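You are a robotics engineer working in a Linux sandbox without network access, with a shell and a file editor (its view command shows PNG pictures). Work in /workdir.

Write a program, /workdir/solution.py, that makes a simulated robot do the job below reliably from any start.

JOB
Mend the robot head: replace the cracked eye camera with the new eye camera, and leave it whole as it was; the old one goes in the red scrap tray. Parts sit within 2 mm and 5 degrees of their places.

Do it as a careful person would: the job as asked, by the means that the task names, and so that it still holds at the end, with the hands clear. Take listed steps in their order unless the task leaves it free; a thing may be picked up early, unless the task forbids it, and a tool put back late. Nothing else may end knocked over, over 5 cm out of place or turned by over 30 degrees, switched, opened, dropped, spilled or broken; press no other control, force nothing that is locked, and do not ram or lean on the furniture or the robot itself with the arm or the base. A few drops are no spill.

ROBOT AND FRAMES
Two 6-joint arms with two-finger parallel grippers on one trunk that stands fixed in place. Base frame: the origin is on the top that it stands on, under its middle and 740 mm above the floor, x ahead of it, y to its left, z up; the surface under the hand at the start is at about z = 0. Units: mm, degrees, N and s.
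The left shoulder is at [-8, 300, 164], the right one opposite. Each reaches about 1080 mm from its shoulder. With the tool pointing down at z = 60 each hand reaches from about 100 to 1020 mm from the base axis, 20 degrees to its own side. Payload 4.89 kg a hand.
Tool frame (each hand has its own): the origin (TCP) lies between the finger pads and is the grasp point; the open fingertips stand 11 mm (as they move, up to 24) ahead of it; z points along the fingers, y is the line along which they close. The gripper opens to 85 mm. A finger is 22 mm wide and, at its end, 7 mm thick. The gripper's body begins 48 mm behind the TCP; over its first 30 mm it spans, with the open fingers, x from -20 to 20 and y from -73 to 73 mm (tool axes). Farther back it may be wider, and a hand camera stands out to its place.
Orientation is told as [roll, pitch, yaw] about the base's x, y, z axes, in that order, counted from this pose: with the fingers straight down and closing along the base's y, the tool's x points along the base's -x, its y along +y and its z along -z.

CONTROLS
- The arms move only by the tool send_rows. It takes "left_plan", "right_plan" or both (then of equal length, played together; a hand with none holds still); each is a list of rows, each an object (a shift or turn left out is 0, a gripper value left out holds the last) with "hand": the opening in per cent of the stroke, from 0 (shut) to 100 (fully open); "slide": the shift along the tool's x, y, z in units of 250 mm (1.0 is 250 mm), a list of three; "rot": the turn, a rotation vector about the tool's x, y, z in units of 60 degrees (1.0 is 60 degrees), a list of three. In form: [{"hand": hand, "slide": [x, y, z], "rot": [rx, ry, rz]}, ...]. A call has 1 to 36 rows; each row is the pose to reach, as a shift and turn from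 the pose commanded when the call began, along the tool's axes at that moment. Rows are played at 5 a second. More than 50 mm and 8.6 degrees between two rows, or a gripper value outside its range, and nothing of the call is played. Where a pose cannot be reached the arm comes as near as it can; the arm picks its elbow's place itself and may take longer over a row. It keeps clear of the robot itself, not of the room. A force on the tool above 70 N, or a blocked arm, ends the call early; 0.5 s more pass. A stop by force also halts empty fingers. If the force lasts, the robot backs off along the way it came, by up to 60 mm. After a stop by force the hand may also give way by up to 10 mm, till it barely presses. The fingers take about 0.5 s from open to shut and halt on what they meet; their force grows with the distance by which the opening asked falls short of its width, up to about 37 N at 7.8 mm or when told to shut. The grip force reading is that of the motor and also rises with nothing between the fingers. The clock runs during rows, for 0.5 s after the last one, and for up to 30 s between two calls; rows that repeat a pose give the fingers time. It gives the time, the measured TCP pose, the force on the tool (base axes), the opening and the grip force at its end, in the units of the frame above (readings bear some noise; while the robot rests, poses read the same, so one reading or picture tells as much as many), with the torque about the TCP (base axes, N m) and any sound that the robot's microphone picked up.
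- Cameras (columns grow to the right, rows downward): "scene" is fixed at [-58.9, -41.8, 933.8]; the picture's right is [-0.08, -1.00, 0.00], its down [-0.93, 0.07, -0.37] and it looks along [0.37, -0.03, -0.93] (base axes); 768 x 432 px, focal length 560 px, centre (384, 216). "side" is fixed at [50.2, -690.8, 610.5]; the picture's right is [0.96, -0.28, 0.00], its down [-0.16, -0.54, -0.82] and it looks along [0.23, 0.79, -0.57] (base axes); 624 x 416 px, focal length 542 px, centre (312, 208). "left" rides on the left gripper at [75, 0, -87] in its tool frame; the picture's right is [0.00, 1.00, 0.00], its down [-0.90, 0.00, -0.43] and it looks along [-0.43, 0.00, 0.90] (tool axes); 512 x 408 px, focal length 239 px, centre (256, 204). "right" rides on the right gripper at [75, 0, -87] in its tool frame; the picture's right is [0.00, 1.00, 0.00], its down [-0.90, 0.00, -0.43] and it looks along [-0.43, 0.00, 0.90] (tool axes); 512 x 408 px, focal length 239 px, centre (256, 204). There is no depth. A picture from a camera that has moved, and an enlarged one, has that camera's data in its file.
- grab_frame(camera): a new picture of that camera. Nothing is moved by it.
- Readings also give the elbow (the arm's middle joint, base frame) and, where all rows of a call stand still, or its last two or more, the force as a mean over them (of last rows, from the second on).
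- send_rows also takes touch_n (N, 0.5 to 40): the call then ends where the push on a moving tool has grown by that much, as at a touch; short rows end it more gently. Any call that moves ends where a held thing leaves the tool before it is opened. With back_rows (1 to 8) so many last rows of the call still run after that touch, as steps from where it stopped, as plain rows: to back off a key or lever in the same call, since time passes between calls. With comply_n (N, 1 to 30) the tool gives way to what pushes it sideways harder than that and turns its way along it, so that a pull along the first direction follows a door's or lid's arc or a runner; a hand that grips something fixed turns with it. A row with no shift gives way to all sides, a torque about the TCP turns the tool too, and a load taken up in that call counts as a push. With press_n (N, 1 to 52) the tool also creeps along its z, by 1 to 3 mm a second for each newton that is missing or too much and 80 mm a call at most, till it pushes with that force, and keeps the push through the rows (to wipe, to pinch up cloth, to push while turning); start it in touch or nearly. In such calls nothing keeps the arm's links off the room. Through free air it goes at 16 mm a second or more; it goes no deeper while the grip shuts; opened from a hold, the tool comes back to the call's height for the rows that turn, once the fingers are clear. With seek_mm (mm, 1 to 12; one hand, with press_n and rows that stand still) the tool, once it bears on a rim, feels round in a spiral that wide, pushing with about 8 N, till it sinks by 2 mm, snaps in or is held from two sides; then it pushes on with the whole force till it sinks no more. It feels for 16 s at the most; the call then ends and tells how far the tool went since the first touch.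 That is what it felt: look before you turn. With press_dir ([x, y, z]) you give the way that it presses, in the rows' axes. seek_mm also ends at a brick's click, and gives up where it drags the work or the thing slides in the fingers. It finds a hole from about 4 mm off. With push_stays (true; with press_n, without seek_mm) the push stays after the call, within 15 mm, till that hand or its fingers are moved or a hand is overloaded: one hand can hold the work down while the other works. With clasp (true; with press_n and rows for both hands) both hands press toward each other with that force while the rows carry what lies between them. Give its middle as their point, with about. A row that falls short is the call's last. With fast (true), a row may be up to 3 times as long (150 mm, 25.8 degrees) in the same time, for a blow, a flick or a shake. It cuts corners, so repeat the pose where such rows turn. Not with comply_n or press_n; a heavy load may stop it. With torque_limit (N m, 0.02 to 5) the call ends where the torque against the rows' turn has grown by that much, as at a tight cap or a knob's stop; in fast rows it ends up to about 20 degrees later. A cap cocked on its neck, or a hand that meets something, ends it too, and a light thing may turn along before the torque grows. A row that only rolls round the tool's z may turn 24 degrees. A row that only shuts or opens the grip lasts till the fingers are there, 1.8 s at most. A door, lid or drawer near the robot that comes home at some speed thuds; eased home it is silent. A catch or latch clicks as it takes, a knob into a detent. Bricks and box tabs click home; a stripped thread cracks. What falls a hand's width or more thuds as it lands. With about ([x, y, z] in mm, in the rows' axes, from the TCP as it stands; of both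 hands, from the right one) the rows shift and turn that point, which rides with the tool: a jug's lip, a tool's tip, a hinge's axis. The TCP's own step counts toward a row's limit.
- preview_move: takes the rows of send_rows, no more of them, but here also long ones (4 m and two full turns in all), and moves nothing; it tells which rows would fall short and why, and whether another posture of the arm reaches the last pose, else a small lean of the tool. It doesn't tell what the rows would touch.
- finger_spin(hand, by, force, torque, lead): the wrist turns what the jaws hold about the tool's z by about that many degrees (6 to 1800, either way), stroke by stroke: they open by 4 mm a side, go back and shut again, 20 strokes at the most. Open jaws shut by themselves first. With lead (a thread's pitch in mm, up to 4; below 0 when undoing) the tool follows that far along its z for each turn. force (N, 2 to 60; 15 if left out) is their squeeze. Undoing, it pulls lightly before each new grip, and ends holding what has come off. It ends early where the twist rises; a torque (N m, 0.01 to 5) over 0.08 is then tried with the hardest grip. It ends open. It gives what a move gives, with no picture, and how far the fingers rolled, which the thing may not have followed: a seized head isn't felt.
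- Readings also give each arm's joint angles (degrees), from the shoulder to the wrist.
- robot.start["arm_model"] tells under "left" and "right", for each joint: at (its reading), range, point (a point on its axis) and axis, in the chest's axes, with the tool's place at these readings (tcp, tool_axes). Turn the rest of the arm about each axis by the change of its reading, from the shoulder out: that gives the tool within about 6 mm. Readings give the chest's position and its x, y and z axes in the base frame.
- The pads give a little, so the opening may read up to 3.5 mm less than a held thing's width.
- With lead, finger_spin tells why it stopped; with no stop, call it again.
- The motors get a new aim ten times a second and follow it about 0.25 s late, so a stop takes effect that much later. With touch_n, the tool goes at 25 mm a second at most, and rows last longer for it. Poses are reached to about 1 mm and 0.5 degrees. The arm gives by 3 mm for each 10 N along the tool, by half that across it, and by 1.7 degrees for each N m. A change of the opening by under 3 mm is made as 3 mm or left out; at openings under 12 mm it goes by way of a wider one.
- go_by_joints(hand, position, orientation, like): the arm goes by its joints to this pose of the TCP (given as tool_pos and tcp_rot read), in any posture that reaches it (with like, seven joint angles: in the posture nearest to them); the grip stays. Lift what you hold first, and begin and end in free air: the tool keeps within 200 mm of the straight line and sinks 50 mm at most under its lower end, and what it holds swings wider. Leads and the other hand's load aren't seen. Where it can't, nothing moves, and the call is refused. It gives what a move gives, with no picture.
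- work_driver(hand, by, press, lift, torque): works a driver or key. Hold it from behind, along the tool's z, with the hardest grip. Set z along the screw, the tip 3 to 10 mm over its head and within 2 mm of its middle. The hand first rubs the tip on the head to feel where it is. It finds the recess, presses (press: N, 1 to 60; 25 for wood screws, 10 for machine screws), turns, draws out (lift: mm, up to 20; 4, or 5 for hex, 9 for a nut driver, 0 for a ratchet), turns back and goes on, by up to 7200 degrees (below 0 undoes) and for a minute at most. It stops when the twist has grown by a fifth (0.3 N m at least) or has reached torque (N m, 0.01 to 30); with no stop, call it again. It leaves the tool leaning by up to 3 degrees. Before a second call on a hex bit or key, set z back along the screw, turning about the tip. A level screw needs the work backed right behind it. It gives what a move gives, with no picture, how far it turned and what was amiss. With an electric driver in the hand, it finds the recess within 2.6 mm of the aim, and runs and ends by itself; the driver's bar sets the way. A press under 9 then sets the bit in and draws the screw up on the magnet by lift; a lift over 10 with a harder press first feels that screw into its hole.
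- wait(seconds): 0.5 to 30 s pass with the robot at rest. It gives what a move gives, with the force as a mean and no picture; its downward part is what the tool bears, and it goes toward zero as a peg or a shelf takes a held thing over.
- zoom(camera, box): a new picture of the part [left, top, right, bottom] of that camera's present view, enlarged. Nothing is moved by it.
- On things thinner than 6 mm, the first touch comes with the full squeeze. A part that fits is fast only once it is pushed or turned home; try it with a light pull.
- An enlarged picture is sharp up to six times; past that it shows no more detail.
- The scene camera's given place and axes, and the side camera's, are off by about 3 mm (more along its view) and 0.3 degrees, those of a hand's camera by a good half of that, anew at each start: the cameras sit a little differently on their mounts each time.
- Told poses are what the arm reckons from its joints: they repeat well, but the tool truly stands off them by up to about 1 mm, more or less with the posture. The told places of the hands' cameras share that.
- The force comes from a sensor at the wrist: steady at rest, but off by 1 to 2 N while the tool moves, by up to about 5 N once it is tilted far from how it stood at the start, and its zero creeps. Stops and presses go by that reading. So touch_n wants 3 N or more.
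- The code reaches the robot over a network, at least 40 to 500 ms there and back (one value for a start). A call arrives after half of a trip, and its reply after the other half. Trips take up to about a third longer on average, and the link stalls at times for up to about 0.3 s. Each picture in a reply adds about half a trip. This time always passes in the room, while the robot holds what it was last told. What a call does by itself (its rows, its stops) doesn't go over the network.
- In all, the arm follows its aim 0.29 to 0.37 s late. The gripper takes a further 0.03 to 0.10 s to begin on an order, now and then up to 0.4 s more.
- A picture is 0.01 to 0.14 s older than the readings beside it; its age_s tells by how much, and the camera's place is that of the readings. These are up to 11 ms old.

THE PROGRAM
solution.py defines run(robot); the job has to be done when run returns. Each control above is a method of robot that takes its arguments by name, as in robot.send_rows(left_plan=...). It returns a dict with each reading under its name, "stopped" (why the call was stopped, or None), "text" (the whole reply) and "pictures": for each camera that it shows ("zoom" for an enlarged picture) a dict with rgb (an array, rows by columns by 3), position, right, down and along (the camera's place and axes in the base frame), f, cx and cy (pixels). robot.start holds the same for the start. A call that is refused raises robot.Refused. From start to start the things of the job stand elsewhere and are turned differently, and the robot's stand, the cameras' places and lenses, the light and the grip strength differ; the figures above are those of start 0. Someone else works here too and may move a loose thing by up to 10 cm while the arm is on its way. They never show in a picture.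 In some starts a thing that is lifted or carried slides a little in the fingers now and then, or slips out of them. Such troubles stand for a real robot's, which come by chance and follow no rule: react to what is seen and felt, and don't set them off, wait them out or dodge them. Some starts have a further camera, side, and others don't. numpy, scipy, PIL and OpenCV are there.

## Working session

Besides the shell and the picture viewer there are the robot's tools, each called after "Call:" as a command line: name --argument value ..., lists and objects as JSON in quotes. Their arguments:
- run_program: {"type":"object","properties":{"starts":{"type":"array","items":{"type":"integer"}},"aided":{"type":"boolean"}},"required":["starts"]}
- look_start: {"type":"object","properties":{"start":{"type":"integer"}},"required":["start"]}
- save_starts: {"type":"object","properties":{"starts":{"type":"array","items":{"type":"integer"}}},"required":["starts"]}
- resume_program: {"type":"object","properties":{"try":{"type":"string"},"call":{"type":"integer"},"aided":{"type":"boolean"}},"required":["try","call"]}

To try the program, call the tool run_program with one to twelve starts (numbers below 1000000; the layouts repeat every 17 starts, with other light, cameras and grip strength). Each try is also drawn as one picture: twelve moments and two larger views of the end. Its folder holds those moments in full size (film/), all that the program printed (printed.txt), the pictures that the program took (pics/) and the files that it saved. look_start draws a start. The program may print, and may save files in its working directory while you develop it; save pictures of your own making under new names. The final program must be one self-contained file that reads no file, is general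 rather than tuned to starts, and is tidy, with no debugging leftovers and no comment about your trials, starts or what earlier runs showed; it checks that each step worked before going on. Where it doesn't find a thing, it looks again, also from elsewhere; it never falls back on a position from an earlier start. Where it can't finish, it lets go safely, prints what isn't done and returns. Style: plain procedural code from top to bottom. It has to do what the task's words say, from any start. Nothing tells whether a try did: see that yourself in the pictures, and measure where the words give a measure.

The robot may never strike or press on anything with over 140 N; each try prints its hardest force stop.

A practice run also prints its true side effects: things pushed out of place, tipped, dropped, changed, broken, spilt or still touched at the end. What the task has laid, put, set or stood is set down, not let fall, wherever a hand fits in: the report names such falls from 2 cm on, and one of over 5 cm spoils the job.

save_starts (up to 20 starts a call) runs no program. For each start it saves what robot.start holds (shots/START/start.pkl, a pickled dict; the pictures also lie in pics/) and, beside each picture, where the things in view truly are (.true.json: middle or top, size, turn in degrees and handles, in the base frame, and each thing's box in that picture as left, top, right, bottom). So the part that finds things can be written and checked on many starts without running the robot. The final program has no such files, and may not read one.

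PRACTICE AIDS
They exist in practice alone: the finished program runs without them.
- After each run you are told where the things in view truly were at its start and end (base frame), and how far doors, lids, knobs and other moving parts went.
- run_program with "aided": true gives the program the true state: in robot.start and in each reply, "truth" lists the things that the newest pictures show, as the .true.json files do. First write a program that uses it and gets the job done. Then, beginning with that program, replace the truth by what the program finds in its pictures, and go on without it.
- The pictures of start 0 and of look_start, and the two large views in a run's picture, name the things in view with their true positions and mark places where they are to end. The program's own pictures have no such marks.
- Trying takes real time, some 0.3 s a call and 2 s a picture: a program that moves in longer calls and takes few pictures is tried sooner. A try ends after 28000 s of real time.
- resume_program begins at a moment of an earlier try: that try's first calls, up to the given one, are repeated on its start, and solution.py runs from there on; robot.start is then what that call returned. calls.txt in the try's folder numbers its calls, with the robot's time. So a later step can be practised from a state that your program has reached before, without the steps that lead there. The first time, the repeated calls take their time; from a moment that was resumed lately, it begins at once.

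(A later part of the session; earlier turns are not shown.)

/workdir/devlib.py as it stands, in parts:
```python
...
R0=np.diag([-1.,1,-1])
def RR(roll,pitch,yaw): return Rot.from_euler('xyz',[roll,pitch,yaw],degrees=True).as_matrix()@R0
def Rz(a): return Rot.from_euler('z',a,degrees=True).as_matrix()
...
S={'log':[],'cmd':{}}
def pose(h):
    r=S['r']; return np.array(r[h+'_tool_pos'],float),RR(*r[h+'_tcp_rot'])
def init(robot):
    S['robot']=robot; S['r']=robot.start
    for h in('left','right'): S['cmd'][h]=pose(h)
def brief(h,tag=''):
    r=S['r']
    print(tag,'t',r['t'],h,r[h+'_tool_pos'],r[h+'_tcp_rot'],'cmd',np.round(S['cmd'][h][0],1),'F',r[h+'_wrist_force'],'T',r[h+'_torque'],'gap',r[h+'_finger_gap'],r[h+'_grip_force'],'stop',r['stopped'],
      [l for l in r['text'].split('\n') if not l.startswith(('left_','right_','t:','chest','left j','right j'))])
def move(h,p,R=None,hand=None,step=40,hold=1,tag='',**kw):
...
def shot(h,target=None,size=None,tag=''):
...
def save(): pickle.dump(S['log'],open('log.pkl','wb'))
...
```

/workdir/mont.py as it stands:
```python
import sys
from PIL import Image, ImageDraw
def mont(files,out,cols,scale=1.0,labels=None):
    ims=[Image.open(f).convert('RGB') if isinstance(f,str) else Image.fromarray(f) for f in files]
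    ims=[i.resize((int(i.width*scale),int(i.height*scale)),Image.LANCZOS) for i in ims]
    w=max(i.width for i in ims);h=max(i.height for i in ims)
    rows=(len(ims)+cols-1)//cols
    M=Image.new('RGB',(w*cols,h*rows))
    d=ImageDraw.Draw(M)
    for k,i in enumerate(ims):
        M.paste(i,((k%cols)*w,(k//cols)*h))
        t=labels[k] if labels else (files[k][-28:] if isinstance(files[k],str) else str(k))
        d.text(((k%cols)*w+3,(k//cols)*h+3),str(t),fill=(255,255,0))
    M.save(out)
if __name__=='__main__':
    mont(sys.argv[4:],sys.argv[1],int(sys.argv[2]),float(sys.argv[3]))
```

Call:
resume_program --try "005_start8" --call 109 --aided true

```text
start 8: the program ran to its end; ended at 250 s after 50 calls; force stops 0; side effects: none; picture: runs/006_start8/film.png
truly, at the start (base frame, mm): robot head middle [235.0, -32.0, 56.0], turned -82.0 degrees; skull cap middle [258.0, -29.0, 101.0], turned -82.0 degrees; eye camera middle [221.0, -12.0, 89.0], turned -82.0 degrees; eye camera middle [313.0, -244.0, 23.0], turned -96.0 degrees; pointed ear middle [275.0, 7.0, 127.0], turned -82.0 degrees; pointed ear middle [284.0, -58.0, 127.0], turned -82.0 degrees; cracked eye camera middle [227.0, -54.0, 89.0], turned -82.0 degrees; head scrap top [295.0, 139.0, 4.0], turned -101.0 degrees; red scrap tray middle [295.0, 139.0, 14.0], turned -101.0 degrees; head leaflet middle [582.0, -29.0, 133.0], turned -93.0 degrees; spare eye board middle [295.0, -276.0, 14.0], turned -90.0 degrees
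truly, at the end (base frame, mm): robot head middle [235.0, -32.0, 56.0], turned -82.0 degrees; skull cap middle [408.0, -370.0, 29.0], turned -90.0 degrees; eye camera middle [221.0, -12.0, 89.0], turned -82.0 degrees; eye camera middle [313.0, -244.0, 23.0], turned -96.0 degrees; pointed ear middle [380.0, -120.0, 27.0], turned 0.0 degrees; pointed ear middle [379.0, -170.0, 27.0], turned 0.0 degrees; cracked eye camera middle [214.0, -190.0, 16.0], turned -90.0 degrees; head scrap top [295.0, 139.0, 4.0], turned -101.0 degrees; spare eye board middle [295.0, -276.0, 14.0], turned -90.0 degrees; red scrap tray middle [295.0, 139.0, 14.0], turned -101.0 degrees; head leaflet middle [582.0, -29.0, 133.0], turned -93.0 degrees
 [0.0, 0.1, 0.02] gap 24.1 22.0 stop None []
 t 222.6 right [220.5, -190.0, 42.5] [0.0, 0.0, 0.1] cmd [ 220. -190.   42.] F [-0.2, -0.2, -0.3] T [0.0, -0.03, 0.01] gap 24.1 22.1 stop None []
 t 224.7 right [220.6, -190.2, 33.8] [0.0, 0.0, 0.1] cmd [ 220.6 -190.2   33.8] F [0.6, 0.5, 1.5] T [-0.07, 0.06, 0.02] gap 24.1 21.8 stop stopped in row 7 (right hand): the force on the tool changed by as much as was asked; the commanded pose now lies on the row's line, as far along as the tool got ["stopped in row 7 (right hand): the force on the tool changed by as much as was asked; the commanded pose now lies on the row's line, as far along as the tool got"]
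grip t 226.5 right [220.6, -190.2, 33.8] [0.0, 0.0, 0.1] cmd [ 220.6 -190.2   33.8] F [0.5, 0.0, 0.4] T [-0.02, 0.07, 0.01] gap 45.1 0.0 stop None []
 t 227.9 right [219.9, -189.4, 110.3] [0.0, 0.0, 0.1] cmd [ 220. -190.  110.] F [0.5, 0.5, -0.4] T [-0.07, 0.09, 0.02] gap 85.1 0.1 stop None []
    eye camera [221.0, -12.0, 89.0] -82.0 0
    eye camera [313.0, -244.0, 23.0] -96.0 90
    cracked eye camera [214.0, -190.0, 16.0] -90.0 0
    spare eye board [295.0, -276.0, 14.0] -90.0 0
 t 230.0 right [219.6, -189.3, 199.8] [0.1, 0.0, 0.1] cmd [ 220. -190.  200.] F [-0.2, -0.5, -0.5] T [0.05, -0.02, 0.0] gap 85.1 0.2 stop None []
 t 231.6 right [342.8, -244.2, 200.1] [0.2, 25.6, 0.1] cmd [ 343.2 -244.   200. ] F [-0.1, -1.0, 1.8] T [0.11, -0.1, -0.06] gap 85.1 0.1 stop None []
 t 233.4 right [343.1, -243.8, 111.9] [0.1, 25.4, 0.1] cmd [ 343.2 -244.   112.2] F [0.2, -1.5, 1.7] T [0.16, -0.05, -0.07] gap 85.1 0.0 stop None []
 t 235.5 right [342.6, -243.9, 200.1] [0.1, 25.3, 0.1] cmd [ 343.2 -244.   200. ] F [0.3, -0.9, 1.2] T [0.07, 0.0, -0.06] gap 85.1 0.1 stop None []
 t 238.7 right [312.8, -216.0, 199.9] [-0.2, -10.0, -89.8] cmd [ 313.  -216.8  200. ] F [0.1, 0.6, 1.0] T [-0.06, 0.01, 0.0] gap 85.1 0.1 stop None []
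 t 240.5 right [312.5, -216.2, 113.3] [-0.2, -10.0, -89.8] cmd [ 313.  -216.8  113.2] F [-0.1, 0.2, 0.8] T [-0.03, -0.01, 0.02] gap 85.1 0.0 stop None []
 t 242.3 right [313.3, -216.8, 200.3] [-0.1, -10.0, -89.8] cmd [ 313.  -216.8  200. ] F [-0.6, 0.4, -0.2] T [-0.09, -0.08, 0.01] gap 85.1 0.1 stop None []
 t 247.7 right [313.3, -270.5, 200.1] [0.2, -10.0, 90.1] cmd [ 313.  -271.2  200. ] F [0.6, -0.5, -0.3] T [0.05, 0.08, 0.01] gap 85.1 0.0 stop None []
 t 249.5 right [312.6, -270.3, 113.1] [0.3, -9.9, 90.0] cmd [ 313.  -271.2  113.2] F [0.2, -0.2, -0.6] T [0.03, 0.03, 0.0] gap 84.8 0.1 stop None []
```

```bash
cd /workdir; sed -n 1,16p runs/006_start8/printed.txt | cut -c1-170 ; python3 - <<'E'
import pickle,numpy as np
from mont import mont
L=pickle.load(open('runs/006_start8/log.pkl','rb'))
mont([e['pic']['rgb'] for e in L],'m1.png',4,0.9,[e['tag'] for e in L])
E
```

```text
grip t 175.4 right [233.9, -53.1, 106.9] [0.0, 0.0, 7.7] cmd [233.9 -53.2 106.8] F [0.4, 0.7, 0.6] T [0.04, 0.02, 0.04] gap 24.1 21.6 stop None []
 t 176.9 right [233.9, -53.1, 106.9] [0.0, 0.0, 7.7] cmd [233.9 -53.2 108.8] F [1.1, 0.8, -6.0] T [0.05, 0.0, 0.03] gap 24.1 21.7 stop None []
 t 178.2 right [234.0, -52.9, 107.4] [0.0, 0.0, 7.7] cmd [233.9 -53.2 109.8] F [0.7, 0.7, -8.3] T [0.0, 0.01, 0.02] gap 24.1 21.3 stop None []
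 t 179.4 right [233.8, -53.0, 108.2] [0.0, 0.0, 7.7] cmd [233.9 -53.2 110.8] F [0.2, 0.3, -8.1] T [0.01, -0.02, 0.03] gap 24.1 22.3 stop None []
 t 180.7 right [233.8, -53.0, 109.6] [0.0, 0.0, 7.7] cmd [233.9 -53.2 111.8] F [-0.2, 0.2, -7.9] T [0.0, -0.05, 0.02] gap 24.1 22.2 stop None []
 t 181.9 right [233.9, -52.8, 110.2] [0.0, 0.0, 7.7] cmd [233.9 -53.2 112.8] F [0.1, 0.0, -8.1] T [0.05, -0.04, 0.01] gap 24.1 21.3 stop None []
 t 183.2 right [234.1, -52.9, 114.2] [0.0, 0.0, 7.7] cmd [233.9 -53.2 113.8] F [-0.1, -0.3, 0.7] T [-0.03, -0.11, 0.01] gap 24.1 21.9 stop None ['heard: pop']
 t 184.4 right [234.0, -52.9, 114.2] [0.0, 0.0, 7.7] cmd [233.9 -53.2 114.8] F [-0.3, 0.0, -0.1] T [-0.02, -0.08, 0.0] gap 24.1 22.0 stop None []
 t 185.6 right [234.1, -52.9, 116.4] [0.0, 0.0, 7.7] cmd [233.9 -53.2 116.8] F [0.0, -0.5, -0.4] T [0.06, -0.02, 0.0] gap 24.1 22.0 stop None []
 t 186.9 right [233.9, -52.9, 120.4] [0.0, 0.0, 7.7] cmd [233.9 -53.2 120.8] F [0.5, 0.7, -0.7] T [-0.11, 0.06, 0.02] gap 24.1 21.7 stop None []
 t 188.1 right [233.9, -53.1, 126.3] [0.0, 0.0, 7.7] cmd [233.9 -53.2 126.8] F [0.2, -0.5, -0.7] T [0.08, 0.01, 0.0] gap 24.1 21.9 stop None []
 t 189.3 right [234.0, -52.9, 147.1] [0.0, 0.0, 7.7] cmd [233.9 -53.2 146.8] F [-0.6, 0.3, -1.4] T [-0.04, -0.09, 0.01] gap 24.1 22.0 stop None []
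    robot head [235.0, -32.0, 56.0] -82.0 0
    eye camera [221.0, -12.0, 89.0] -82.0 0
    eye camera [313.0, -244.0, 23.0] -96.0 90
    cracked eye camera [227.0, -54.0, 129.0] -82.0 0
```

View /workdir/m1.png

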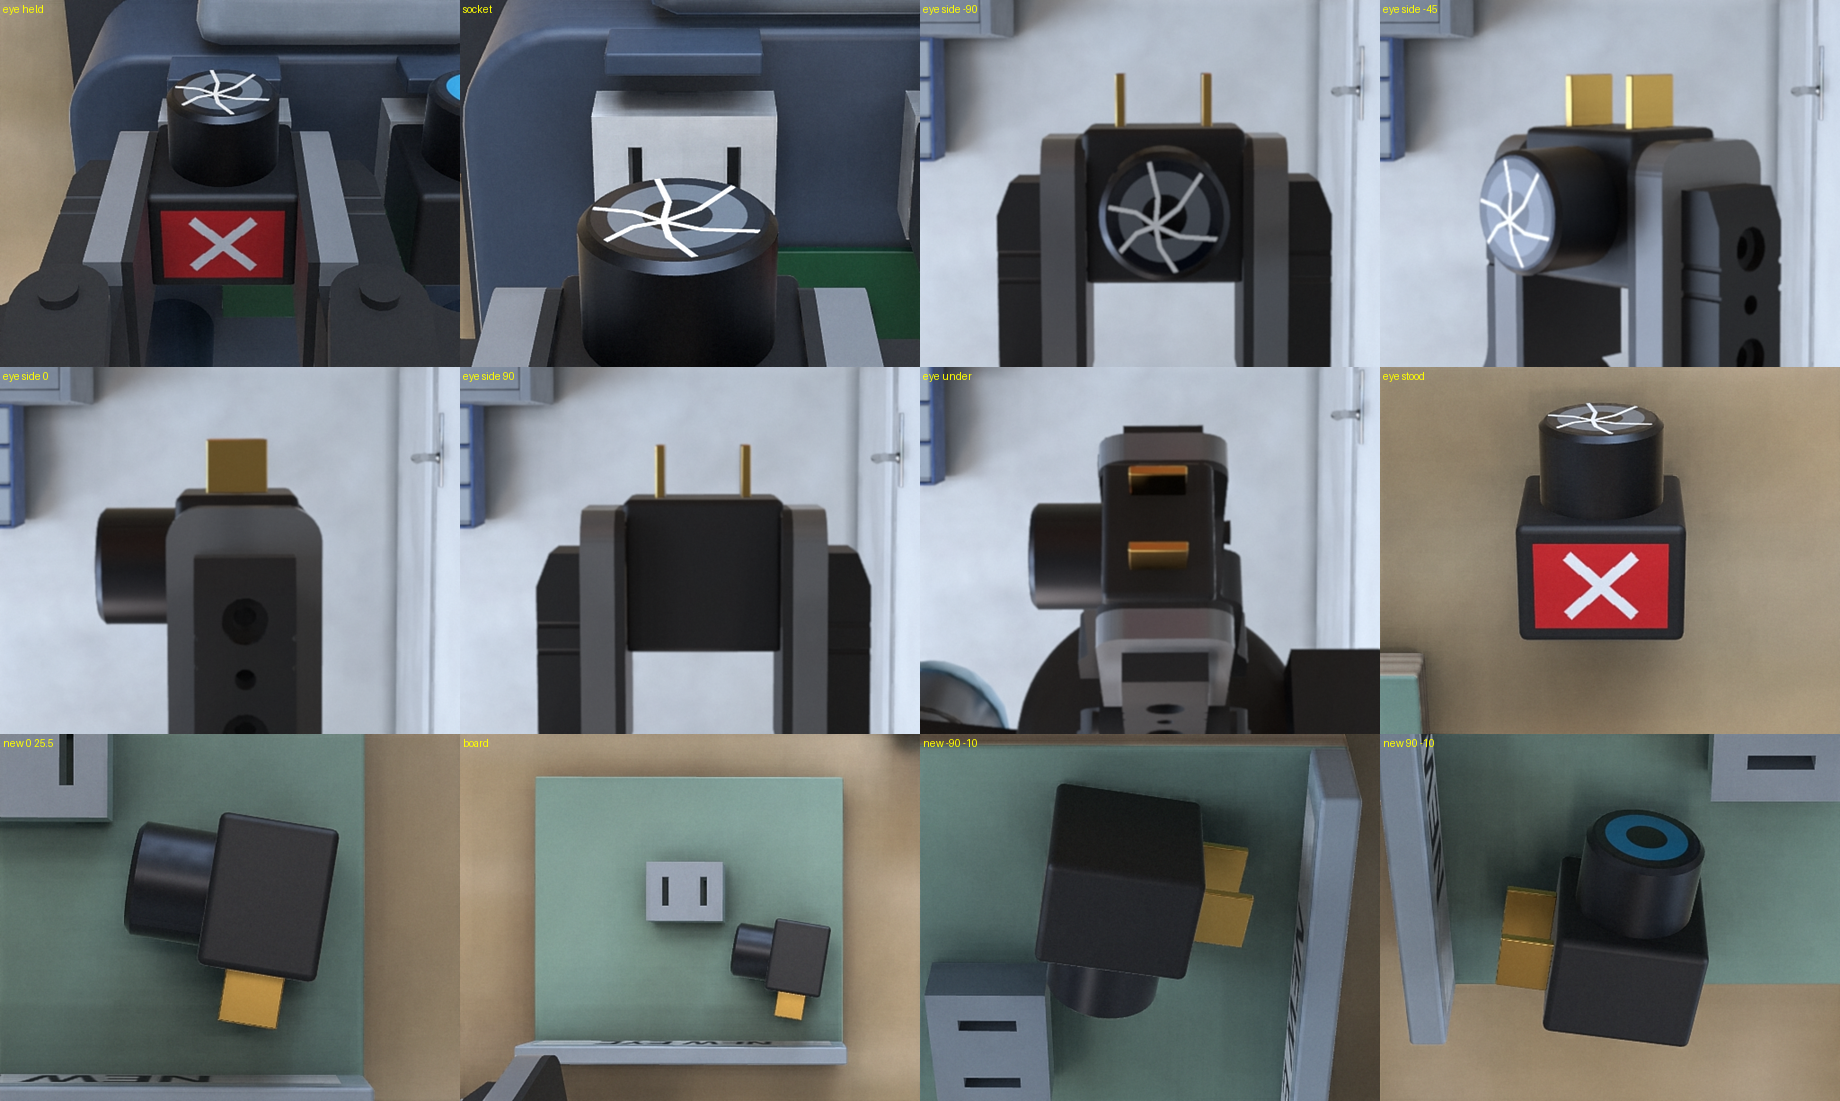

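```bash
cd /workdir
sed -n 10,16p runs/006_start8/calls.txt; cat > ex5.py <<'E'
def mv(h,p,R=None,**kw):
    S['cmd'][h]=pose(h); return move(h,p,R,**kw)
def press(h,n,**kw):
    S['r']=S['robot'].send_rows(**{h+'_plan':[{}]*n},**kw); brief(h,'press')
def run(robot):
    init(robot)
    h='right'; H=Rz(-82); R=RR(0,0,7.7); p=np.array([233.9,-53.0,106.9])
    for off,kw in [((0,0),{}),((0.6,0),{}),((1.2,0),{}),((0,1.2),{}),((1.5,1.5),dict(seek_mm=3)),((-2,1),dict(seek_mm=4))]:
        q=p+H@np.r_[off,0]
        print('== off',off,np.round(q,1))
        mv(h,q+[0,0,20],R); mv(h,q+[0,0,13],R); mv(h,q+[0,0,10],R)
        press(h,10,press_n=14,**kw)
        print('   end',np.round(H.T@(pose(h)[0]-p),1))
        mv(h,pose(h)[0]+[0,0,24],step=4)
E
cat devlib.py ex5.py > solution.py
```

```text
10 14.3 s send_rows
11 15.6 s send_rows
12 16.8 s send_rows
13 18.1 s send_rows
14 19.3 s send_rows
15 20.6 s send_rows
16 20.8 s grab_frame
```

Call:
resume_program --try "006_start8" --call 121

```text
start 8: the program ran to its end; ended at 258 s after 30 calls; force stops 0; side effects: head eye cracked is still touched; picture: runs/007_start8/film.png
truly, at the start (base frame, mm): robot head middle [235.0, -32.0, 56.0], turned -82.0 degrees; skull cap middle [258.0, -29.0, 101.0], turned -82.0 degrees; eye camera middle [221.0, -12.0, 89.0], turned -82.0 degrees; eye camera middle [313.0, -244.0, 23.0], turned -96.0 degrees; pointed ear middle [275.0, 7.0, 127.0], turned -82.0 degrees; pointed ear middle [284.0, -58.0, 127.0], turned -82.0 degrees; cracked eye camera middle [227.0, -54.0, 89.0], turned -82.0 degrees; head scrap top [295.0, 139.0, 4.0], turned -101.0 degrees; red scrap tray middle [295.0, 139.0, 14.0], turned -101.0 degrees; head leaflet middle [582.0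, -29.0, 133.0], turned -93.0 degrees; spare eye board middle [295.0, -276.0, 14.0], turned -90.0 degrees
truly, at the end (base frame, mm): robot head middle [235.0, -32.0, 56.0], turned -82.0 degrees; skull cap middle [408.0, -370.0, 29.0], turned -90.0 degrees; eye camera middle [221.0, -12.0, 89.0], turned -82.0 degrees; eye camera middle [313.0, -244.0, 23.0], turned -96.0 degrees; pointed ear middle [380.0, -120.0, 27.0], turned 0.0 degrees; pointed ear middle [379.0, -170.0, 27.0], turned 0.0 degrees; cracked eye camera middle [227.0, -54.0, 113.0], turned -82.0 degrees; head scrap top [295.0, 139.0, 4.0], turned -101.0 degrees; red scrap tray middle [295.0, 139.0, 14.0], turned -101.0 degrees; spare eye board middle [295.0, -276.0, 14.0], turned -90.0 degrees; head leaflet middle [582.0, -29.0, 133.0], turned -93.0 degrees
 -2.7, 14.4] T [-0.08, 0.17, 0.02] gap 24.1 21.7 stop None []
   end [0.  1.7 7.4]
 t 223.4 right [235.4, -52.9, 133.3] [0.0, 0.0, 7.7] cmd [235.6 -52.8 138.3] F [0.4, -0.4, -0.9] T [0.06, 0.06, -0.01] gap 24.1 22.3 stop None []
== off (1.5, 1.5) [235.6 -54.3 106.9]
 t 224.6 right [236.1, -53.8, 127.5] [0.0, 0.0, 7.7] cmd [235.6 -54.3 126.9] F [0.2, 0.0, 0.7] T [-0.03, 0.04, 0.02] gap 24.1 21.9 stop None []
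 t 225.8 right [235.1, -54.5, 119.6] [0.0, 0.0, 7.7] cmd [235.6 -54.3 119.9] F [-0.2, -0.4, 0.2] T [0.04, -0.03, 0.02] gap 24.1 21.9 stop None []
 t 227.1 right [235.8, -54.9, 116.6] [0.0, 0.0, 7.7] cmd [235.6 -54.3 116.9] F [-0.4, 0.2, 0.2] T [-0.04, -0.04, 0.02] gap 24.1 21.5 stop None []
press t 238.3 right [233.5, -54.2, 106.9] [1.9, -0.7, 7.8] cmd [235.6 -54.3 116.9] F [-0.2, 1.1, 1.0] T [-0.12, 0.03, 0.03] gap 24.1 22.0 stop stopped in row 10 (right hand): it sank and bears again, or is held from two sides; the commanded pose is now the measured one ['the right tool went since the first touch: [-2.4, 0.5, -7.8]', 'heard: snap', 'stopped in row 10 (right hand): it sank and bears again, or is held from two sides; the commanded pose is now the measured one']
   end [ 1.1 -0.6  0. ]
 t 240.7 right [233.9, -54.1, 131.1] [2.0, -0.8, 7.8] cmd [233.5 -54.2 130.9] F [-0.3, -0.1, 0.1] T [0.01, -0.03, -0.01] gap 24.1 21.7 stop None ['heard: pop']
== off (-2, 1) [234.6 -50.9 106.9]
 t 242.0 right [233.8, -50.5, 126.7] [0.1, 0.1, 7.8] cmd [234.6 -50.9 126.9] F [0.5, 0.0, -0.5] T [-0.01, 0.07, 0.04] gap 24.1 21.9 stop None []
 t 243.2 right [234.6, -51.6, 120.0] [0.1, 0.1, 7.8] cmd [234.6 -50.9 119.9] F [-0.1, -0.8, 0.0] T [0.11, 0.01, 0.02] gap 24.1 21.2 stop None []
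 t 244.4 right [234.9, -50.7, 117.0] [-0.2, -0.4, 7.3] cmd [234.6 -50.9 116.9] F [0.2, 0.3, 0.2] T [-0.06, 0.03, 0.01] gap 24.1 21.7 stop None []
press t 255.5 right [233.8, -54.0, 107.1] [1.7, -0.2, 7.5] cmd [234.6 -50.9 116.9] F [-0.1, 0.9, 1.8] T [-0.04, 0.01, 0.02] gap 24.1 22.2 stop stopped in row 10 (right hand): it sank and bears again, or is held from two sides; the commanded pose is now the measured one ['the right tool went since the first touch: [-1.1, -3.4, -7.8]', 'heard: snap', 'stopped in row 10 (right hand): it sank and bears again, or is held from two sides; the commanded pose is now the measured one']
   end [ 1.  -0.2  0.2]
 t 257.7 right [234.1, -54.1, 130.8] [1.8, -0.2, 7.5] cmd [233.8 -54.  131.1] F [0.2, -0.2, -0.4] T [0.04, 0.04, 0.0] gap 24.1 22.0 stop None ['heard: pop']
```

```bash
cd /workdir; grep -n -A30 -m1 '== off' runs/007_start8/printed.txt | cut -c1-260 | sed 's/gap 24.1//' | head -28
```

```text
1:== off (0, 0) [233.9 -53.  106.9]
2- t 189.3 right [234.0, -53.2, 127.4] [0.0, 0.0, 7.7] cmd [233.9 -53.  126.9] F [-0.2, -0.2, -1.1] T [0.04, -0.04, -0.01]  22.0 stop None []
3- t 190.6 right [234.3, -53.0, 120.1] [0.0, 0.0, 7.7] cmd [233.9 -53.  119.9] F [-0.5, -0.2, -0.5] T [0.01, -0.09, 0.02]  22.1 stop None []
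4- t 191.8 right [234.1, -53.3, 116.9] [0.0, 0.0, 7.7] cmd [233.9 -53.  116.9] F [0.4, -0.2, 1.0] T [0.03, 0.05, 0.01]  21.5 stop None []
5-press t 194.6 right [234.1, -52.9, 111.2] [-0.1, 0.0, 7.7] cmd [233.9 -53.  116.9] F [-2.7, -2.6, 13.2] T [-0.14, 0.02, 0.03]  21.3 stop None []
6-   end [-0.1  0.2  4.3]
7- t 196.9 right [233.9, -53.0, 130.6] [0.0, 0.0, 7.7] cmd [234.1 -52.9 135.2] F [0.1, 0.1, -0.8] T [-0.01, 0.03, 0.02]  21.6 stop None []
8-== off (0.6, 0) [234.  -53.6 106.9]
9- t 198.1 right [233.9, -52.9, 126.3] [0.0, 0.0, 7.7] cmd [234.  -53.6 126.9] F [-0.1, -0.1, 0.1] T [0.03, -0.01, 0.03]  22.5 stop None []
10- t 199.3 right [233.6, -54.0, 119.7] [0.0, 0.0, 7.7] cmd [234.  -53.6 119.9] F [0.7, 0.3, -0.3] T [-0.05, 0.1, 0.01]  21.5 stop None []
11- t 200.6 right [234.9, -53.4, 117.8] [0.0, 0.0, 7.7] cmd [234.  -53.6 116.9] F [0.1, -0.3, -0.2] T [0.04, 0.02, 0.03]  21.4 stop None []
12-press t 203.4 right [234.2, -52.9, 111.1] [0.0, 0.1, 7.7] cmd [234.  -53.6 116.9] F [-2.0, -1.9, 12.2] T [-0.12, 0.11, 0.03]  21.5 stop None []
13-   end [-0.1  0.3  4.2]
14- t 205.6 right [233.9, -53.3, 130.9] [0.0, 0.0, 7.7] cmd [234.2 -52.9 135.1] F [-0.1, -0.3, -0.1] T [0.03, -0.03, -0.01]  21.7 stop None []
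15-== off (1.2, 0) [234.1 -54.2 106.9]
16- t 206.8 right [234.9, -54.5, 126.5] [0.0, 0.0, 7.7] cmd [234.1 -54.2 126.9] F [0.3, -0.6, -0.3] T [0.09, 0.03, 0.01]  21.2 stop None []
17- t 208.1 right [233.9, -54.3, 120.7] [0.0, 0.0, 7.7] cmd [234.1 -54.2 119.9] F [-0.4, -0.3, 0.0] T [0.02, -0.06, 0.02]  21.9 stop None []
18- t 209.3 right [233.8, -54.2, 116.4] [0.0, 0.0, 7.7] cmd [234.1 -54.2 116.9] F [0.3, 0.1, 0.4] T [-0.02, 0.03, 0.01]  21.7 stop None []
19-press t 212.2 right [234.3, -53.2, 110.6] [0.2, 0.0, 7.7] cmd [234.1 -54.2 116.9] F [-2.5, -0.2, 13.2] T [-0.04, 0.01, 0.04]  21.7 stop None []
20-   end [0.3 0.4 3.7]
21- t 214.4 right [233.9, -54.1, 129.9] [0.0, 0.0, 7.7] cmd [234.3 -53.2 134.6] F [0.2, 0.0, -1.0] T [-0.01, 0.03, 0.01]  22.1 stop None []
22-== off (0, 1.2) [235.1 -52.8 106.9]
23- t 215.6 right [235.1, -53.0, 126.4] [0.0, 0.0, 7.7] cmd [235.1 -52.8 126.9] F [0.1, 0.7, -0.5] T [-0.11, 0.02, 0.02]  21.4 stop None []
24- t 216.9 right [234.5, -52.6, 119.7] [0.0, 0.0, 7.7] cmd [235.1 -52.8 119.9] F [-0.4, -0.4, 0.5] T [0.06, -0.04, 0.02]  22.3 stop None []
25- t 218.1 right [235.6, -52.9, 117.5] [0.0, 0.0, 7.7] cmd [235.1 -52.8 116.9] F [0.3, -0.4, 0.8] T [0.06, 0.05, 0.01]  22.1 stop None []
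26-press t 220.9 right [235.6, -52.8, 114.3] [0.0, 0.0, 7.7] cmd [235.1 -52.8 116.9] F [-2.1, -2.7, 14.4] T [-0.08, 0.17, 0.02]  21.7 stop None []
27-   end [0.  1.7 7.4]
28- t 223.4 right [235.4, -52.9, 133.3] [0.0, 0.0, 7.7] cmd [235.6 -52.8 138.3] F [0.4, -0.4, -0.9] T [0.06, 0.06, -0.01]  22.3 stop None []
```

```bash
cd /workdir; cat >> devlib.py <<'E'
# kalman-tracked moves
KP={h:np.diag([.1]*3+[.002**2]*3) for h in('left','right')}
def skew(v): return np.array([[0,-v[2],v[1]],[v[2],0,-v[0]],[-v[1],v[0],0]])
def go(h,p,R=None,hand=None,step=40,hold=1,free=True,quiet=True,**kw):
    p0,Ra=S['cmd'][h]
    if R is None: R=Ra
    p=np.array(p,float)
    d=Ra.T@(p-p0); rv=Rot.from_matrix(Ra.T@R).as_rotvec(degrees=True)
    n=int(max(1,np.ceil(np.linalg.norm(d)/step),np.ceil(np.linalg.norm(rv)/8)))
    rows=[dict(slide=list(d*k/n/250),rot=list(rv*k/n/60)) for k in range(1,n+1)]
    rows+= [dict(rows[-1]) for _ in range(hold)]
    if hand is not None:
        for r in rows: r['hand']=hand/85*100
    r=S['r']=S['robot'].send_rows(**{h+'_plan':rows},**kw)
    pm,Rm=pose(h)
    F=np.eye(6); F[:3,3:]=-skew(p-p0); P=F@KP[h]@F.T+np.diag([.002]*3+[1e-8]*3)
    if r['stopped'] or 'press_n' in kw or 'comply_n' in kw:
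        p,R=pm,Rm; P=np.diag([4.]*3+[.005**2]*3)
    elif free:
        y=np.r_[pm-p,Rot.from_matrix(Rm@R.T).as_rotvec()]
        K=P@np.linalg.inv(P+np.diag([.1]*3+[.0025**2]*3)); x=K@y; P=P-K@P
        p=p+x[:3]; R=Rot.from_rotvec(x[3:]).as_matrix()@R
    KP[h]=P; S['cmd'][h]=(p,R)
    if not quiet: brief(h)
    return r
def heard(r): return [l for l in r['text'].split('\n') if l.startswith('heard')]
E
cat > ex5.py <<'E'
def run(robot):
    init(robot)
    h='right'; H=Rz(-82); R=RR(0,0,7.7); p=np.array([233.9,-53.0,106.9])
    def rep(tag):
        r=S['r']; print('  ',tag,np.round(H.T@(pose(h)[0]-p),1),r[h+'_tcp_rot'],np.round(H.T@r[h+'_wrist_force'],1),heard(r),(r['stopped'] or '')[:60])
    for off in [(0,0),(1.0,0),(-1,0),(1.6,0),(0,0.8),(0,-0.8),(0,-1.3),(0,0)]:
        q=p+H@np.r_[off,0]
        print('== off',off)
        go(h,q+[0,0,30],R); go(h,q+[0,0,16],R);  go(h,q+[0,0,10],R); rep('hover')
        go(h,q+[0,0,3.5],R,step=1,touch_n=6,free=False); rep('enter')
        if pose(h)[0][2]-p[2]<6:
            go(h,q+[0,0,-7],R,step=1,touch_n=25,free=False); rep('push')
        go(h,S['cmd'][h][0]+[0,0,24],step=4); rep('out')
E
cat devlib.py ex5.py > solution.py
```

```text
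(no output)
```

Call:
resume_program --try "006_start8" --call 121

```text
start 8: the program ran to its end; ended at 253 s after 40 calls; force stops 0; side effects: head eye cracked is still touched; picture: runs/008_start8/film.png
truly, at the start (base frame, mm): robot head middle [235.0, -32.0, 56.0], turned -82.0 degrees; skull cap middle [258.0, -29.0, 101.0], turned -82.0 degrees; eye camera middle [221.0, -12.0, 89.0], turned -82.0 degrees; eye camera middle [313.0, -244.0, 23.0], turned -96.0 degrees; pointed ear middle [275.0, 7.0, 127.0], turned -82.0 degrees; pointed ear middle [284.0, -58.0, 127.0], turned -82.0 degrees; cracked eye camera middle [227.0, -54.0, 89.0], turned -82.0 degrees; head scrap top [295.0, 139.0, 4.0], turned -101.0 degrees; red scrap tray middle [295.0, 139.0, 14.0], turned -101.0 degrees; head leaflet middle [582.0, -29.0, 133.0], turned -93.0 degrees; spare eye board middle [295.0, -276.0, 14.0], turned -90.0 degrees
truly, at the end (base frame, mm): robot head middle [235.0, -32.0, 56.0], turned -82.0 degrees; skull cap middle [408.0, -370.0, 29.0], turned -90.0 degrees; eye camera middle [221.0, -12.0, 89.0], turned -82.0 degrees; eye camera middle [313.0, -244.0, 23.0], turned -96.0 degrees; pointed ear middle [380.0, -120.0, 27.0], turned 0.0 degrees; pointed ear middle [379.0, -170.0, 27.0], turned 0.0 degrees; cracked eye camera middle [227.0, -54.0, 119.0], turned -82.0 degrees; head scrap top [295.0, 139.0, 4.0], turned -101.0 degrees; red scrap tray middle [295.0, 139.0, 14.0], turned -101.0 degrees; spare eye board middle [295.0, -276.0, 14.0], turned -90.0 degrees; head leaflet middle [582.0, -29.0, 133.0], turned -93.0 degrees
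== off (0, 0)
   hover [ 0.1 -0.1 10.5] [0.0, 0.0, 7.7] [0.3 0.3 0.6] [] 
   enter [0.  0.1 6.4] [0.0, 0.0, 7.7] [-0.2 -0.3  1.7] [] stopped in row 8 (right hand): the force on the tool changed
   out [ 0.1 -0.  30.2] [0.0, 0.0, 7.7] [-0.2  0.1 -1.1] [] 
== off (1.0, 0)
   hover [ 1.1 -0.5  9.6] [0.0, 0.0, 7.7] [ 0.   0.9 -1.1] [] 
   enter [ 0.2 -0.2  8.2] [0.0, 0.0, 7.7] [-0.5 -0.3 -0.5] [] stopped in row 5 (right hand): the force on the tool changed
   out [ 1.3  0.2 32.7] [0.0, 0.0, 7.7] [-0.7 -0.3 -1.3] [] 
== off (-1, 0)
   hover [-1.2  0.2  9.6] [0.0, 0.0, 7.7] [0.3 0.1 0.2] [] 
   enter [-0.5  0.4  8.3] [-0.3, 0.0, 7.7] [4.3 1.1 0.7] [] stopped in row 4 (right hand): the force on the tool changed
   out [-1.2 -0.2 32.9] [0.0, 0.0, 7.7] [-0.1 -1.3 -0.8] [] 
== off (1.6, 0)
   hover [ 1.5  0.5 10. ] [0.0, 0.0, 7.7] [-0.8  0.   0. ] [] 
   enter [0.3 0.6 6. ] [0.2, -0.1, 7.7] [-1.7 -0.7  5.8] [] 
   out [ 0.9 -0.1 27.1] [0.0, 0.0, 7.7] [ 0.3  0.3 -1.2] [] 
== off (0, 0.8)
   hover [-0.   0.6 10.4] [0.0, 0.0, 7.7] [ 0.5 -0.1 -0.2] [] 
   enter [0.  0.8 6.7] [0.0, 0.0, 7.7] [-0.3  0.7  0.8] [] stopped in row 8 (right hand): the force on the tool changed
   out [-0.1  0.7 30.8] [0.0, 0.0, 7.7] [-0.6  0.5 -0.4] [] 
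== off (0, -0.8)
   hover [ 0.3 -0.7 10.1] [0.0, 0.0, 7.7] [ 0.1 -0.3 -0.1] [] 
   enter [-0.1 -0.2  6.4] [0.0, 0.0, 7.7] [0.  0.3 1.3] [] stopped in row 8 (right hand): the force on the tool changed
   out [ 0.  -0.6 29.9] [0.0, 0.0, 7.7] [ 0.1 -0.2 -1. ] [] 
== off (0, -1.3)
   hover [-0.5 -1.1  9.9] [0.0, 0.0, 7.7] [-0.6  0.3  0.7] [] 
   enter [ 0.  -0.5  6.5] [0.0, 0.0, 7.7] [-0.2 -0.2  0.5] [] stopped in row 8 (right hand): the force on the tool changed
   out [ 0.1 -0.9 30.5] [0.0, 0.0, 7.7] [ 0.8 -1.3 -0.6] [] 
== off (0, 0)
   hover [0.2 0.3 9.4] [0.0, 0.0, 7.7] [ 0.1 -0.   0. ] [] 
   enter [-0.  -0.1  6.3] [0.0, 0.0, 7.7] [0.2 0.2 1. ] [] stopped in row 8 (right hand): the force on the tool changed
   out [ 0.   0.1 30.6] [0.0, 0.0, 7.7] [-0.5 -0.2  0.1] []
```

```bash
cd /workdir; cat runs/008_start8/printed.txt | grep -v out | head -22
```

```text
== off (0, 0)
   hover [ 0.1 -0.1 10.5] [0.0, 0.0, 7.7] [0.3 0.3 0.6] [] 
   enter [0.  0.1 6.4] [0.0, 0.0, 7.7] [-0.2 -0.3  1.7] [] stopped in row 8 (right hand): the force on the tool changed
== off (1.0, 0)
   hover [ 1.1 -0.5  9.6] [0.0, 0.0, 7.7] [ 0.   0.9 -1.1] [] 
   enter [ 0.2 -0.2  8.2] [0.0, 0.0, 7.7] [-0.5 -0.3 -0.5] [] stopped in row 5 (right hand): the force on the tool changed
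== off (-1, 0)
   hover [-1.2  0.2  9.6] [0.0, 0.0, 7.7] [0.3 0.1 0.2] [] 
   enter [-0.5  0.4  8.3] [-0.3, 0.0, 7.7] [4.3 1.1 0.7] [] stopped in row 4 (right hand): the force on the tool changed
== off (1.6, 0)
   hover [ 1.5  0.5 10. ] [0.0, 0.0, 7.7] [-0.8  0.   0. ] [] 
   enter [0.3 0.6 6. ] [0.2, -0.1, 7.7] [-1.7 -0.7  5.8] [] 
== off (0, 0.8)
   hover [-0.   0.6 10.4] [0.0, 0.0, 7.7] [ 0.5 -0.1 -0.2] [] 
   enter [0.  0.8 6.7] [0.0, 0.0, 7.7] [-0.3  0.7  0.8] [] stopped in row 8 (right hand): the force on the tool changed
== off (0, -0.8)
   hover [ 0.3 -0.7 10.1] [0.0, 0.0, 7.7] [ 0.1 -0.3 -0.1] [] 
   enter [-0.1 -0.2  6.4] [0.0, 0.0, 7.7] [0.  0.3 1.3] [] stopped in row 8 (right hand): the force on the tool changed
== off (0, -1.3)
   hover [-0.5 -1.1  9.9] [0.0, 0.0, 7.7] [-0.6  0.3  0.7] [] 
   enter [ 0.  -0.5  6.5] [0.0, 0.0, 7.7] [-0.2 -0.2  0.5] [] stopped in row 8 (right hand): the force on the tool changed
== off (0, 0)
```

```bash
cd /workdir; cat > ex5.py <<'E'
def run(robot):
    init(robot)
    h='right'; H=Rz(-82); R=RR(0,0,7.7); p=np.array([233.9,-53.0,106.9])
    def rep(tag):
        r=S['r']; print('  ',tag,np.round(H.T@(pose(h)[0]-p),1),r[h+'_tcp_rot'],np.round(H.T@r[h+'_wrist_force'],1),r[h+'_finger_gap'],heard(r),(r['stopped'] or '')[:50])
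    q=p+H@[0.8,0.5,0]
    go(h,q+[0,0,12],R); rep('hover')
    go(h,q+[0,0,3],R,step=1,free=False); rep('enter')
    go(h,q+[0,0,-2],R,step=1,free=False); rep('push')
    go(h,q+[0,0,-6],R,step=1,free=False); rep('push')
    go(h,q,R,free=False); rep('relax')
    go(h,q,R,hand=29,hold=2); go(h,q+[0,0,110])
    # cap
    C=np.array([399.8,-369.8,65]); Rc=RR(0.1,-0.3,0.2)
    go(h,C+[0,0,150],Rc,hand=56); go(h,C+[0,0,10]); go(h,C); go(h,C,hand=0,hold=3); go(h,C+[0,0,150])
    p=np.array([249.8,-30.0,136.9]); R=RR(0.1,-0.3,8.0)
    go(h,p+[0,0,75],R)
    for off in [(0,0),(1.2,0),(0,-1.2),(0,0)]:
        q=p+H@np.r_[off,0]; print('cap',off)
        go(h,q+[0,0,45],R); go(h,q+[0,0,12],R,step=5,free=False); rep('mid')
        go(h,q+[0,0,-3],R,step=1.5,free=False); rep('down')
    go(h,q,R,free=False); go(h,q,hand=56,hold=2); go(h,q+[0,0,90])
    E=np.array([380.0,-169.9,46.1]); Re=RR(0.2,0,-0.1)
    go(h,E+[0,0,170],Re@Rz(-90+90),hand=24); go(h,E+[0,0,10]); go(h,E); go(h,E,hand=0,hold=3); go(h,E+[0,0,170])
    p=np.array([284.3,-59.4,146.5]); R=RR(-0.3,0,-81.8)
    go(h,p+[0,0,70],R)
    for off in [(0,0),(1.2,0),(0,-1.2),(-2,0),(0,2),(0,0)]:
        q=p+H@np.r_[off,0]; print('ear',off)
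        go(h,q+[0,0,24],R,step=5); go(h,q+[0,0,16],R); rep('hover')
        go(h,q+[0,0,7],R,step=1.5,free=False); rep('enter')
        if pose(h)[0][2]-p[2]<9:
            go(h,q+[0,0,-2],R,step=1.5,free=False); rep('push')
            go(h,q+[0,0,-6],R,step=1.5,free=False); rep('push')
    go(h,q,R,free=False); go(h,q,hand=24,hold=2); go(h,q+[0,0,90])
E
cat devlib.py ex5.py > solution.py
```

```text
(no output)
```

Call:
resume_program --try "006_start8" --call 121

```text
start 8: the program ran to its end; ended at 306 s after 59 calls; force stops 0; side effects: none; picture: runs/009_start8/film.png
truly, at the start (base frame, mm): robot head middle [235.0, -32.0, 56.0], turned -82.0 degrees; skull cap middle [258.0, -29.0, 101.0], turned -82.0 degrees; eye camera middle [221.0, -12.0, 89.0], turned -82.0 degrees; eye camera middle [313.0, -244.0, 23.0], turned -96.0 degrees; pointed ear middle [275.0, 7.0, 127.0], turned -82.0 degrees; pointed ear middle [284.0, -58.0, 127.0], turned -82.0 degrees; cracked eye camera middle [227.0, -54.0, 89.0], turned -82.0 degrees; head scrap top [295.0, 139.0, 4.0], turned -101.0 degrees; red scrap tray middle [295.0, 139.0, 14.0], turned -101.0 degrees; head leaflet middle [582.0, -29.0, 133.0], turned -93.0 degrees; spare eye board middle [295.0, -276.0, 14.0], turned -90.0 degrees
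truly, at the end (base frame, mm): robot head middle [244.0, -55.0, 56.0], turned -82.0 degrees; skull cap middle [267.0, -52.0, 101.0], turned -82.0 degrees; eye camera middle [230.0, -36.0, 89.0], turned -82.0 degrees; eye camera middle [313.0, -244.0, 23.0], turned -96.0 degrees; pointed ear middle [380.0, -120.0, 27.0], turned 0.0 degrees; pointed ear middle [294.0, -81.0, 127.0], turned -81.0 degrees; cracked eye camera middle [237.0, -77.0, 89.0], turned -82.0 degrees; head scrap top [295.0, 139.0, 4.0], turned -101.0 degrees; red scrap tray middle [295.0, 139.0, 14.0], turned -101.0 degrees; spare eye board middle [295.0, -276.0, 14.0], turned -90.0 degrees; head leaflet middle [582.0, -29.0, 133.0], turned -93.0 degrees
   hover [ 0.6  1.1 12.5] [0.0, 0.0, 7.7] [-0.4 -0.5 -1. ] 24.1 [] 
   enter [0.3 0.6 6.3] [0.2, -0.1, 7.7] [-1.8 -0.4  8.3] 24.1 [] 
   push [0.2 0.5 3.8] [0.3, 0.2, 7.7] [-1.8 -5.2 15.3] 24.1 [] 
   push [ 0.2  0.5 -0.1] [0.2, 0.2, 7.7] [-3.  -4.4 16.4] 24.1 ['heard: snap'] 
   relax [ 0.2  0.4 -0.1] [0.2, 0.0, 7.7] [-4.2  1.3 -0.4] 24.1 [] 
cap (0, 0)
   mid [ 0.5  0.5 12.1] [0.2, -0.1, 8.0] [ 0.5 -0.1 -1.5] 40.0 [] 
   down [-0.5  0.2  0.2] [-0.1, -0.2, 8.0] [ 1.4 -1.1  8.2] 40.0 [] 
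cap (1.2, 0)
   mid [ 1.3  0.5 12.1] [0.2, -0.1, 8.0] [-0.1  0.  -1.7] 40.0 [] 
   down [0.3 0.2 0.1] [0.3, -0.1, 8.1] [-4.  -0.4  5.6] 40.0 [] 
cap (0, -1.2)
   mid [ 0.4 -1.2 11.9] [0.2, -0.1, 8.0] [ 1.   0.3 -0.2] 40.0 [] 
   down [-0.3 -0.2  0.2] [0.3, -0.2, 8.0] [ 0.9 -0.6  8.5] 40.0 [] 
cap (0, 0)
   mid [-0.   0.4 12. ] [0.2, -0.1, 8.0] [-0.2 -0.6 -1.5] 40.0 [] 
   down [-0.5  0.4 -0.1] [0.2, -0.1, 7.9] [-0.6 -0.5  5.9] 40.0 [] 
ear (0, 0)
   hover [-0.2  0.1 15.4] [-0.3, 0.0, -81.7] [ 0.1 -0.  -0.2] 12.9 [] 
   enter [-0.2  0.2  7.1] [-0.3, 0.0, -81.7] [-0.5 -0.   0.5] 12.9 [] 
   push [-0.6  0.3  1.7] [-0.1, -0.1, -81.7] [2.5 1.  8. ] 12.9 [] 
   push [-0.6  0.4  1.5] [-0.1, -0.1, -81.7] [ 4.1 -1.4 18.3] 12.9 [] 
ear (1.2, 0)
   hover [ 1.  -0.5 16.2] [-0.3, 0.0, -81.7] [ 0.1  0.3 -0.2] 12.9 [] 
   enter [0.3 0.1 7.9] [-0.2, 0.3, -81.7] [-2.7  1.1  0.9] 12.9 [] 
   push [ 0.5 -0.1  1.6] [-0.1, 0.2, -81.7] [-2.8  0.3  8. ] 12.9 [] 
   push [0.4 0.1 0.6] [-0.1, 0.2, -81.7] [-2.6 -0.3 15.3] 12.9 ['heard: snap'] 
ear (0, -1.2)
   hover [ 1.1  0.  19.8] [-0.3, 0.2, -81.7] [ 3.5  2.7 -8.3] 13.7 [] 
   enter [ 1.7  3.4 17.6] [0.0, 0.5, -81.7] [10.1  9.9  9.1] 12.9 [] 
ear (-2, 0)
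   hover [-1.7  1.8 20.2] [-0.4, 0.2, -81.8] [ 4.   3.7 -6.6] 13.7 [] 
   enter [-0.4  5.1 17.8] [-0.1, 0.5, -81.9] [10.3 11.1 10.7] 12.9 [] 
ear (0, 2)
   hover [ 0.6  3.8 20.4] [-0.5, 0.3, -81.8] [ 4.1  4.1 -5.1] 13.2 [] 
   enter [ 1.4  7.5 17.6] [0.0, 0.5, -81.9] [10.4 12.6 12.1] 12.9 [] 
ear (0, 0)
   hover [ 0.8  1.4 20.5] [-0.4, 0.3, -81.8] [ 4.   5.3 -4.3] 13.2 [] 
   enter [ 1.6  5.3 17.7] [0.0, 0.6, -81.9] [10.2 12.4 12.1] 12.9 []
```

```bash
cd /workdir
cat > ex6.py <<'E'
def run(robot):
    init(robot); h='right'
    try:
        go('left',[330,430,262],R0)
        T={}
        def note(ts):
            for t in ts: T.setdefault(t['name'],[]).append(t)
        note(robot.start['truth'])
        for y in (-250,0):
            go(h,[240,y,262],R0); shot(h,tag='over'); note(S['log'][-1]['truth'])
        c=T['skull cap'][-1]; th=c['yaw']; H=Rz(th)
        e=T['pointed ear'][-2:]
        O=np.r_[(np.array(c['centre'][:2])+np.mean([x['centre'][:2] for x in e],0)-(H@[0,22,0])[:2])/2,0]
        W=lambda x,y,z: O+H@np.array([x,y,z],float)
        def view(P,yaw,z,size,tag,off=0.4):
            R=Rz(yaw)@R0; hgt=z+87-P[2]
            go(h,np.r_[P[:2]+R[:2,0]*(hgt*off-75),z],R); shot(h,P,size,tag)
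        N=np.array([t for t in T['eye camera'] if t['centre'][2]<50][-1]['centre'])
        for yaw in (70,0,-70): view(N,yaw,190,75,'new')
        for yaw in (th+150,th+90,th+20): view(W(0,-10,100),yaw,230,160,'head')
        def pull(p,n,tag):
            out=[]
            for k in range(1,n):
                r=go(h,p+[0,0,k*1.0],free=False,hold=0)
                out.append(f"{pose(h)[0][2]-p[2]:.1f}:{r[h+'_wrist_force'][2]:.1f}")
                if heard(r): out.append('POP');break
                if k in(5,8):
                    ts=robot.grab_frame(camera=h)['truth']; out.append(str([(t['name'][:9],t['centre'][2],t['tilt']) for t in ts if t['name'] in('robot head','skull cap') or 'eye cam' in t['name'] and t['centre'][2]>50]))
            print(tag,'grip',r[h+'_grip_force'],' '.join(out)); return bool(heard(r))
        spots=[np.array([150+50*k,-440.,0]) if N[1]>-370 else np.array([350+40*k,-400.,0]) for k in (2,3)]
        for k,sx in enumerate((33,-33)):
            R=Rz(th)@R0
            go(h,W(sx,22,215),R,hand=24); go(h,W(sx,22,146)); shot(h,W(sx,22,130),70,'ear pre'); go(h,W(sx,22,146),hand=0,hold=3,free=False)
            print('side',S['r'][h+'_wrist_force'])
            shot(h,W(sx,22,130),70,'ear held')
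            if not pull(S['cmd'][h][0].copy(),12,'ear'): return
            go(h,W(sx,22,165),step=5); go(h,W(sx,22,215)); Q=spots[k]
            go(h,Q+[0,0,215],R0); go(h,Q+[0,0,52]); shot(h,Q+[0,0,35],70,'ear carried'); go(h,Q+[0,0,40],touch_n=3,step=2); go(h,S['cmd'][h][0],hand=24,hold=2); go(h,Q+[0,0,215])
        R=Rz(th+90)@R0
        go(h,W(0,-8,200),R,hand=56); shot(h,W(0,-8,112),150,'cap top'); go(h,W(0,-8,137)); go(h,W(0,-8,137),hand=0,hold=3,free=False); shot(h,W(0,-8,112),130,'cap held'); go(h,W(0,-8,200),step=10)
        Q=np.array([330,290,0.]) if T['red scrap tray'][-1]['centre'][1]<180 else np.array([340,130,0.])
        go(h,Q+[0,0,200],R0); go(h,Q+[0,0,71]); go(h,Q+[0,0,55],touch_n=3,step=2); go(h,S['cmd'][h][0],hand=56,hold=2); go(h,Q+[0,0,200]); shot(h,Q+[0,0,40],150,'cap parked')
        view(W(0,-10,90),th+90,200,140,'open')
        go(h,W(21,-28,140),R,hand=29); go(h,W(21,-28,107),step=10); shot(h,W(21,-32,93),60,'eye pre'); go(h,W(21,-28,107),hand=0,hold=3,free=False); print('side',S['r'][h+'_wrist_force']); shot(h,W(21,-32,93),60,'eye held')
        pull(S['cmd'][h][0].copy(),14,'eye')
    finally: save()
E
cat devlib.py ex6.py > solution.py
```

```text
(no output)
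```

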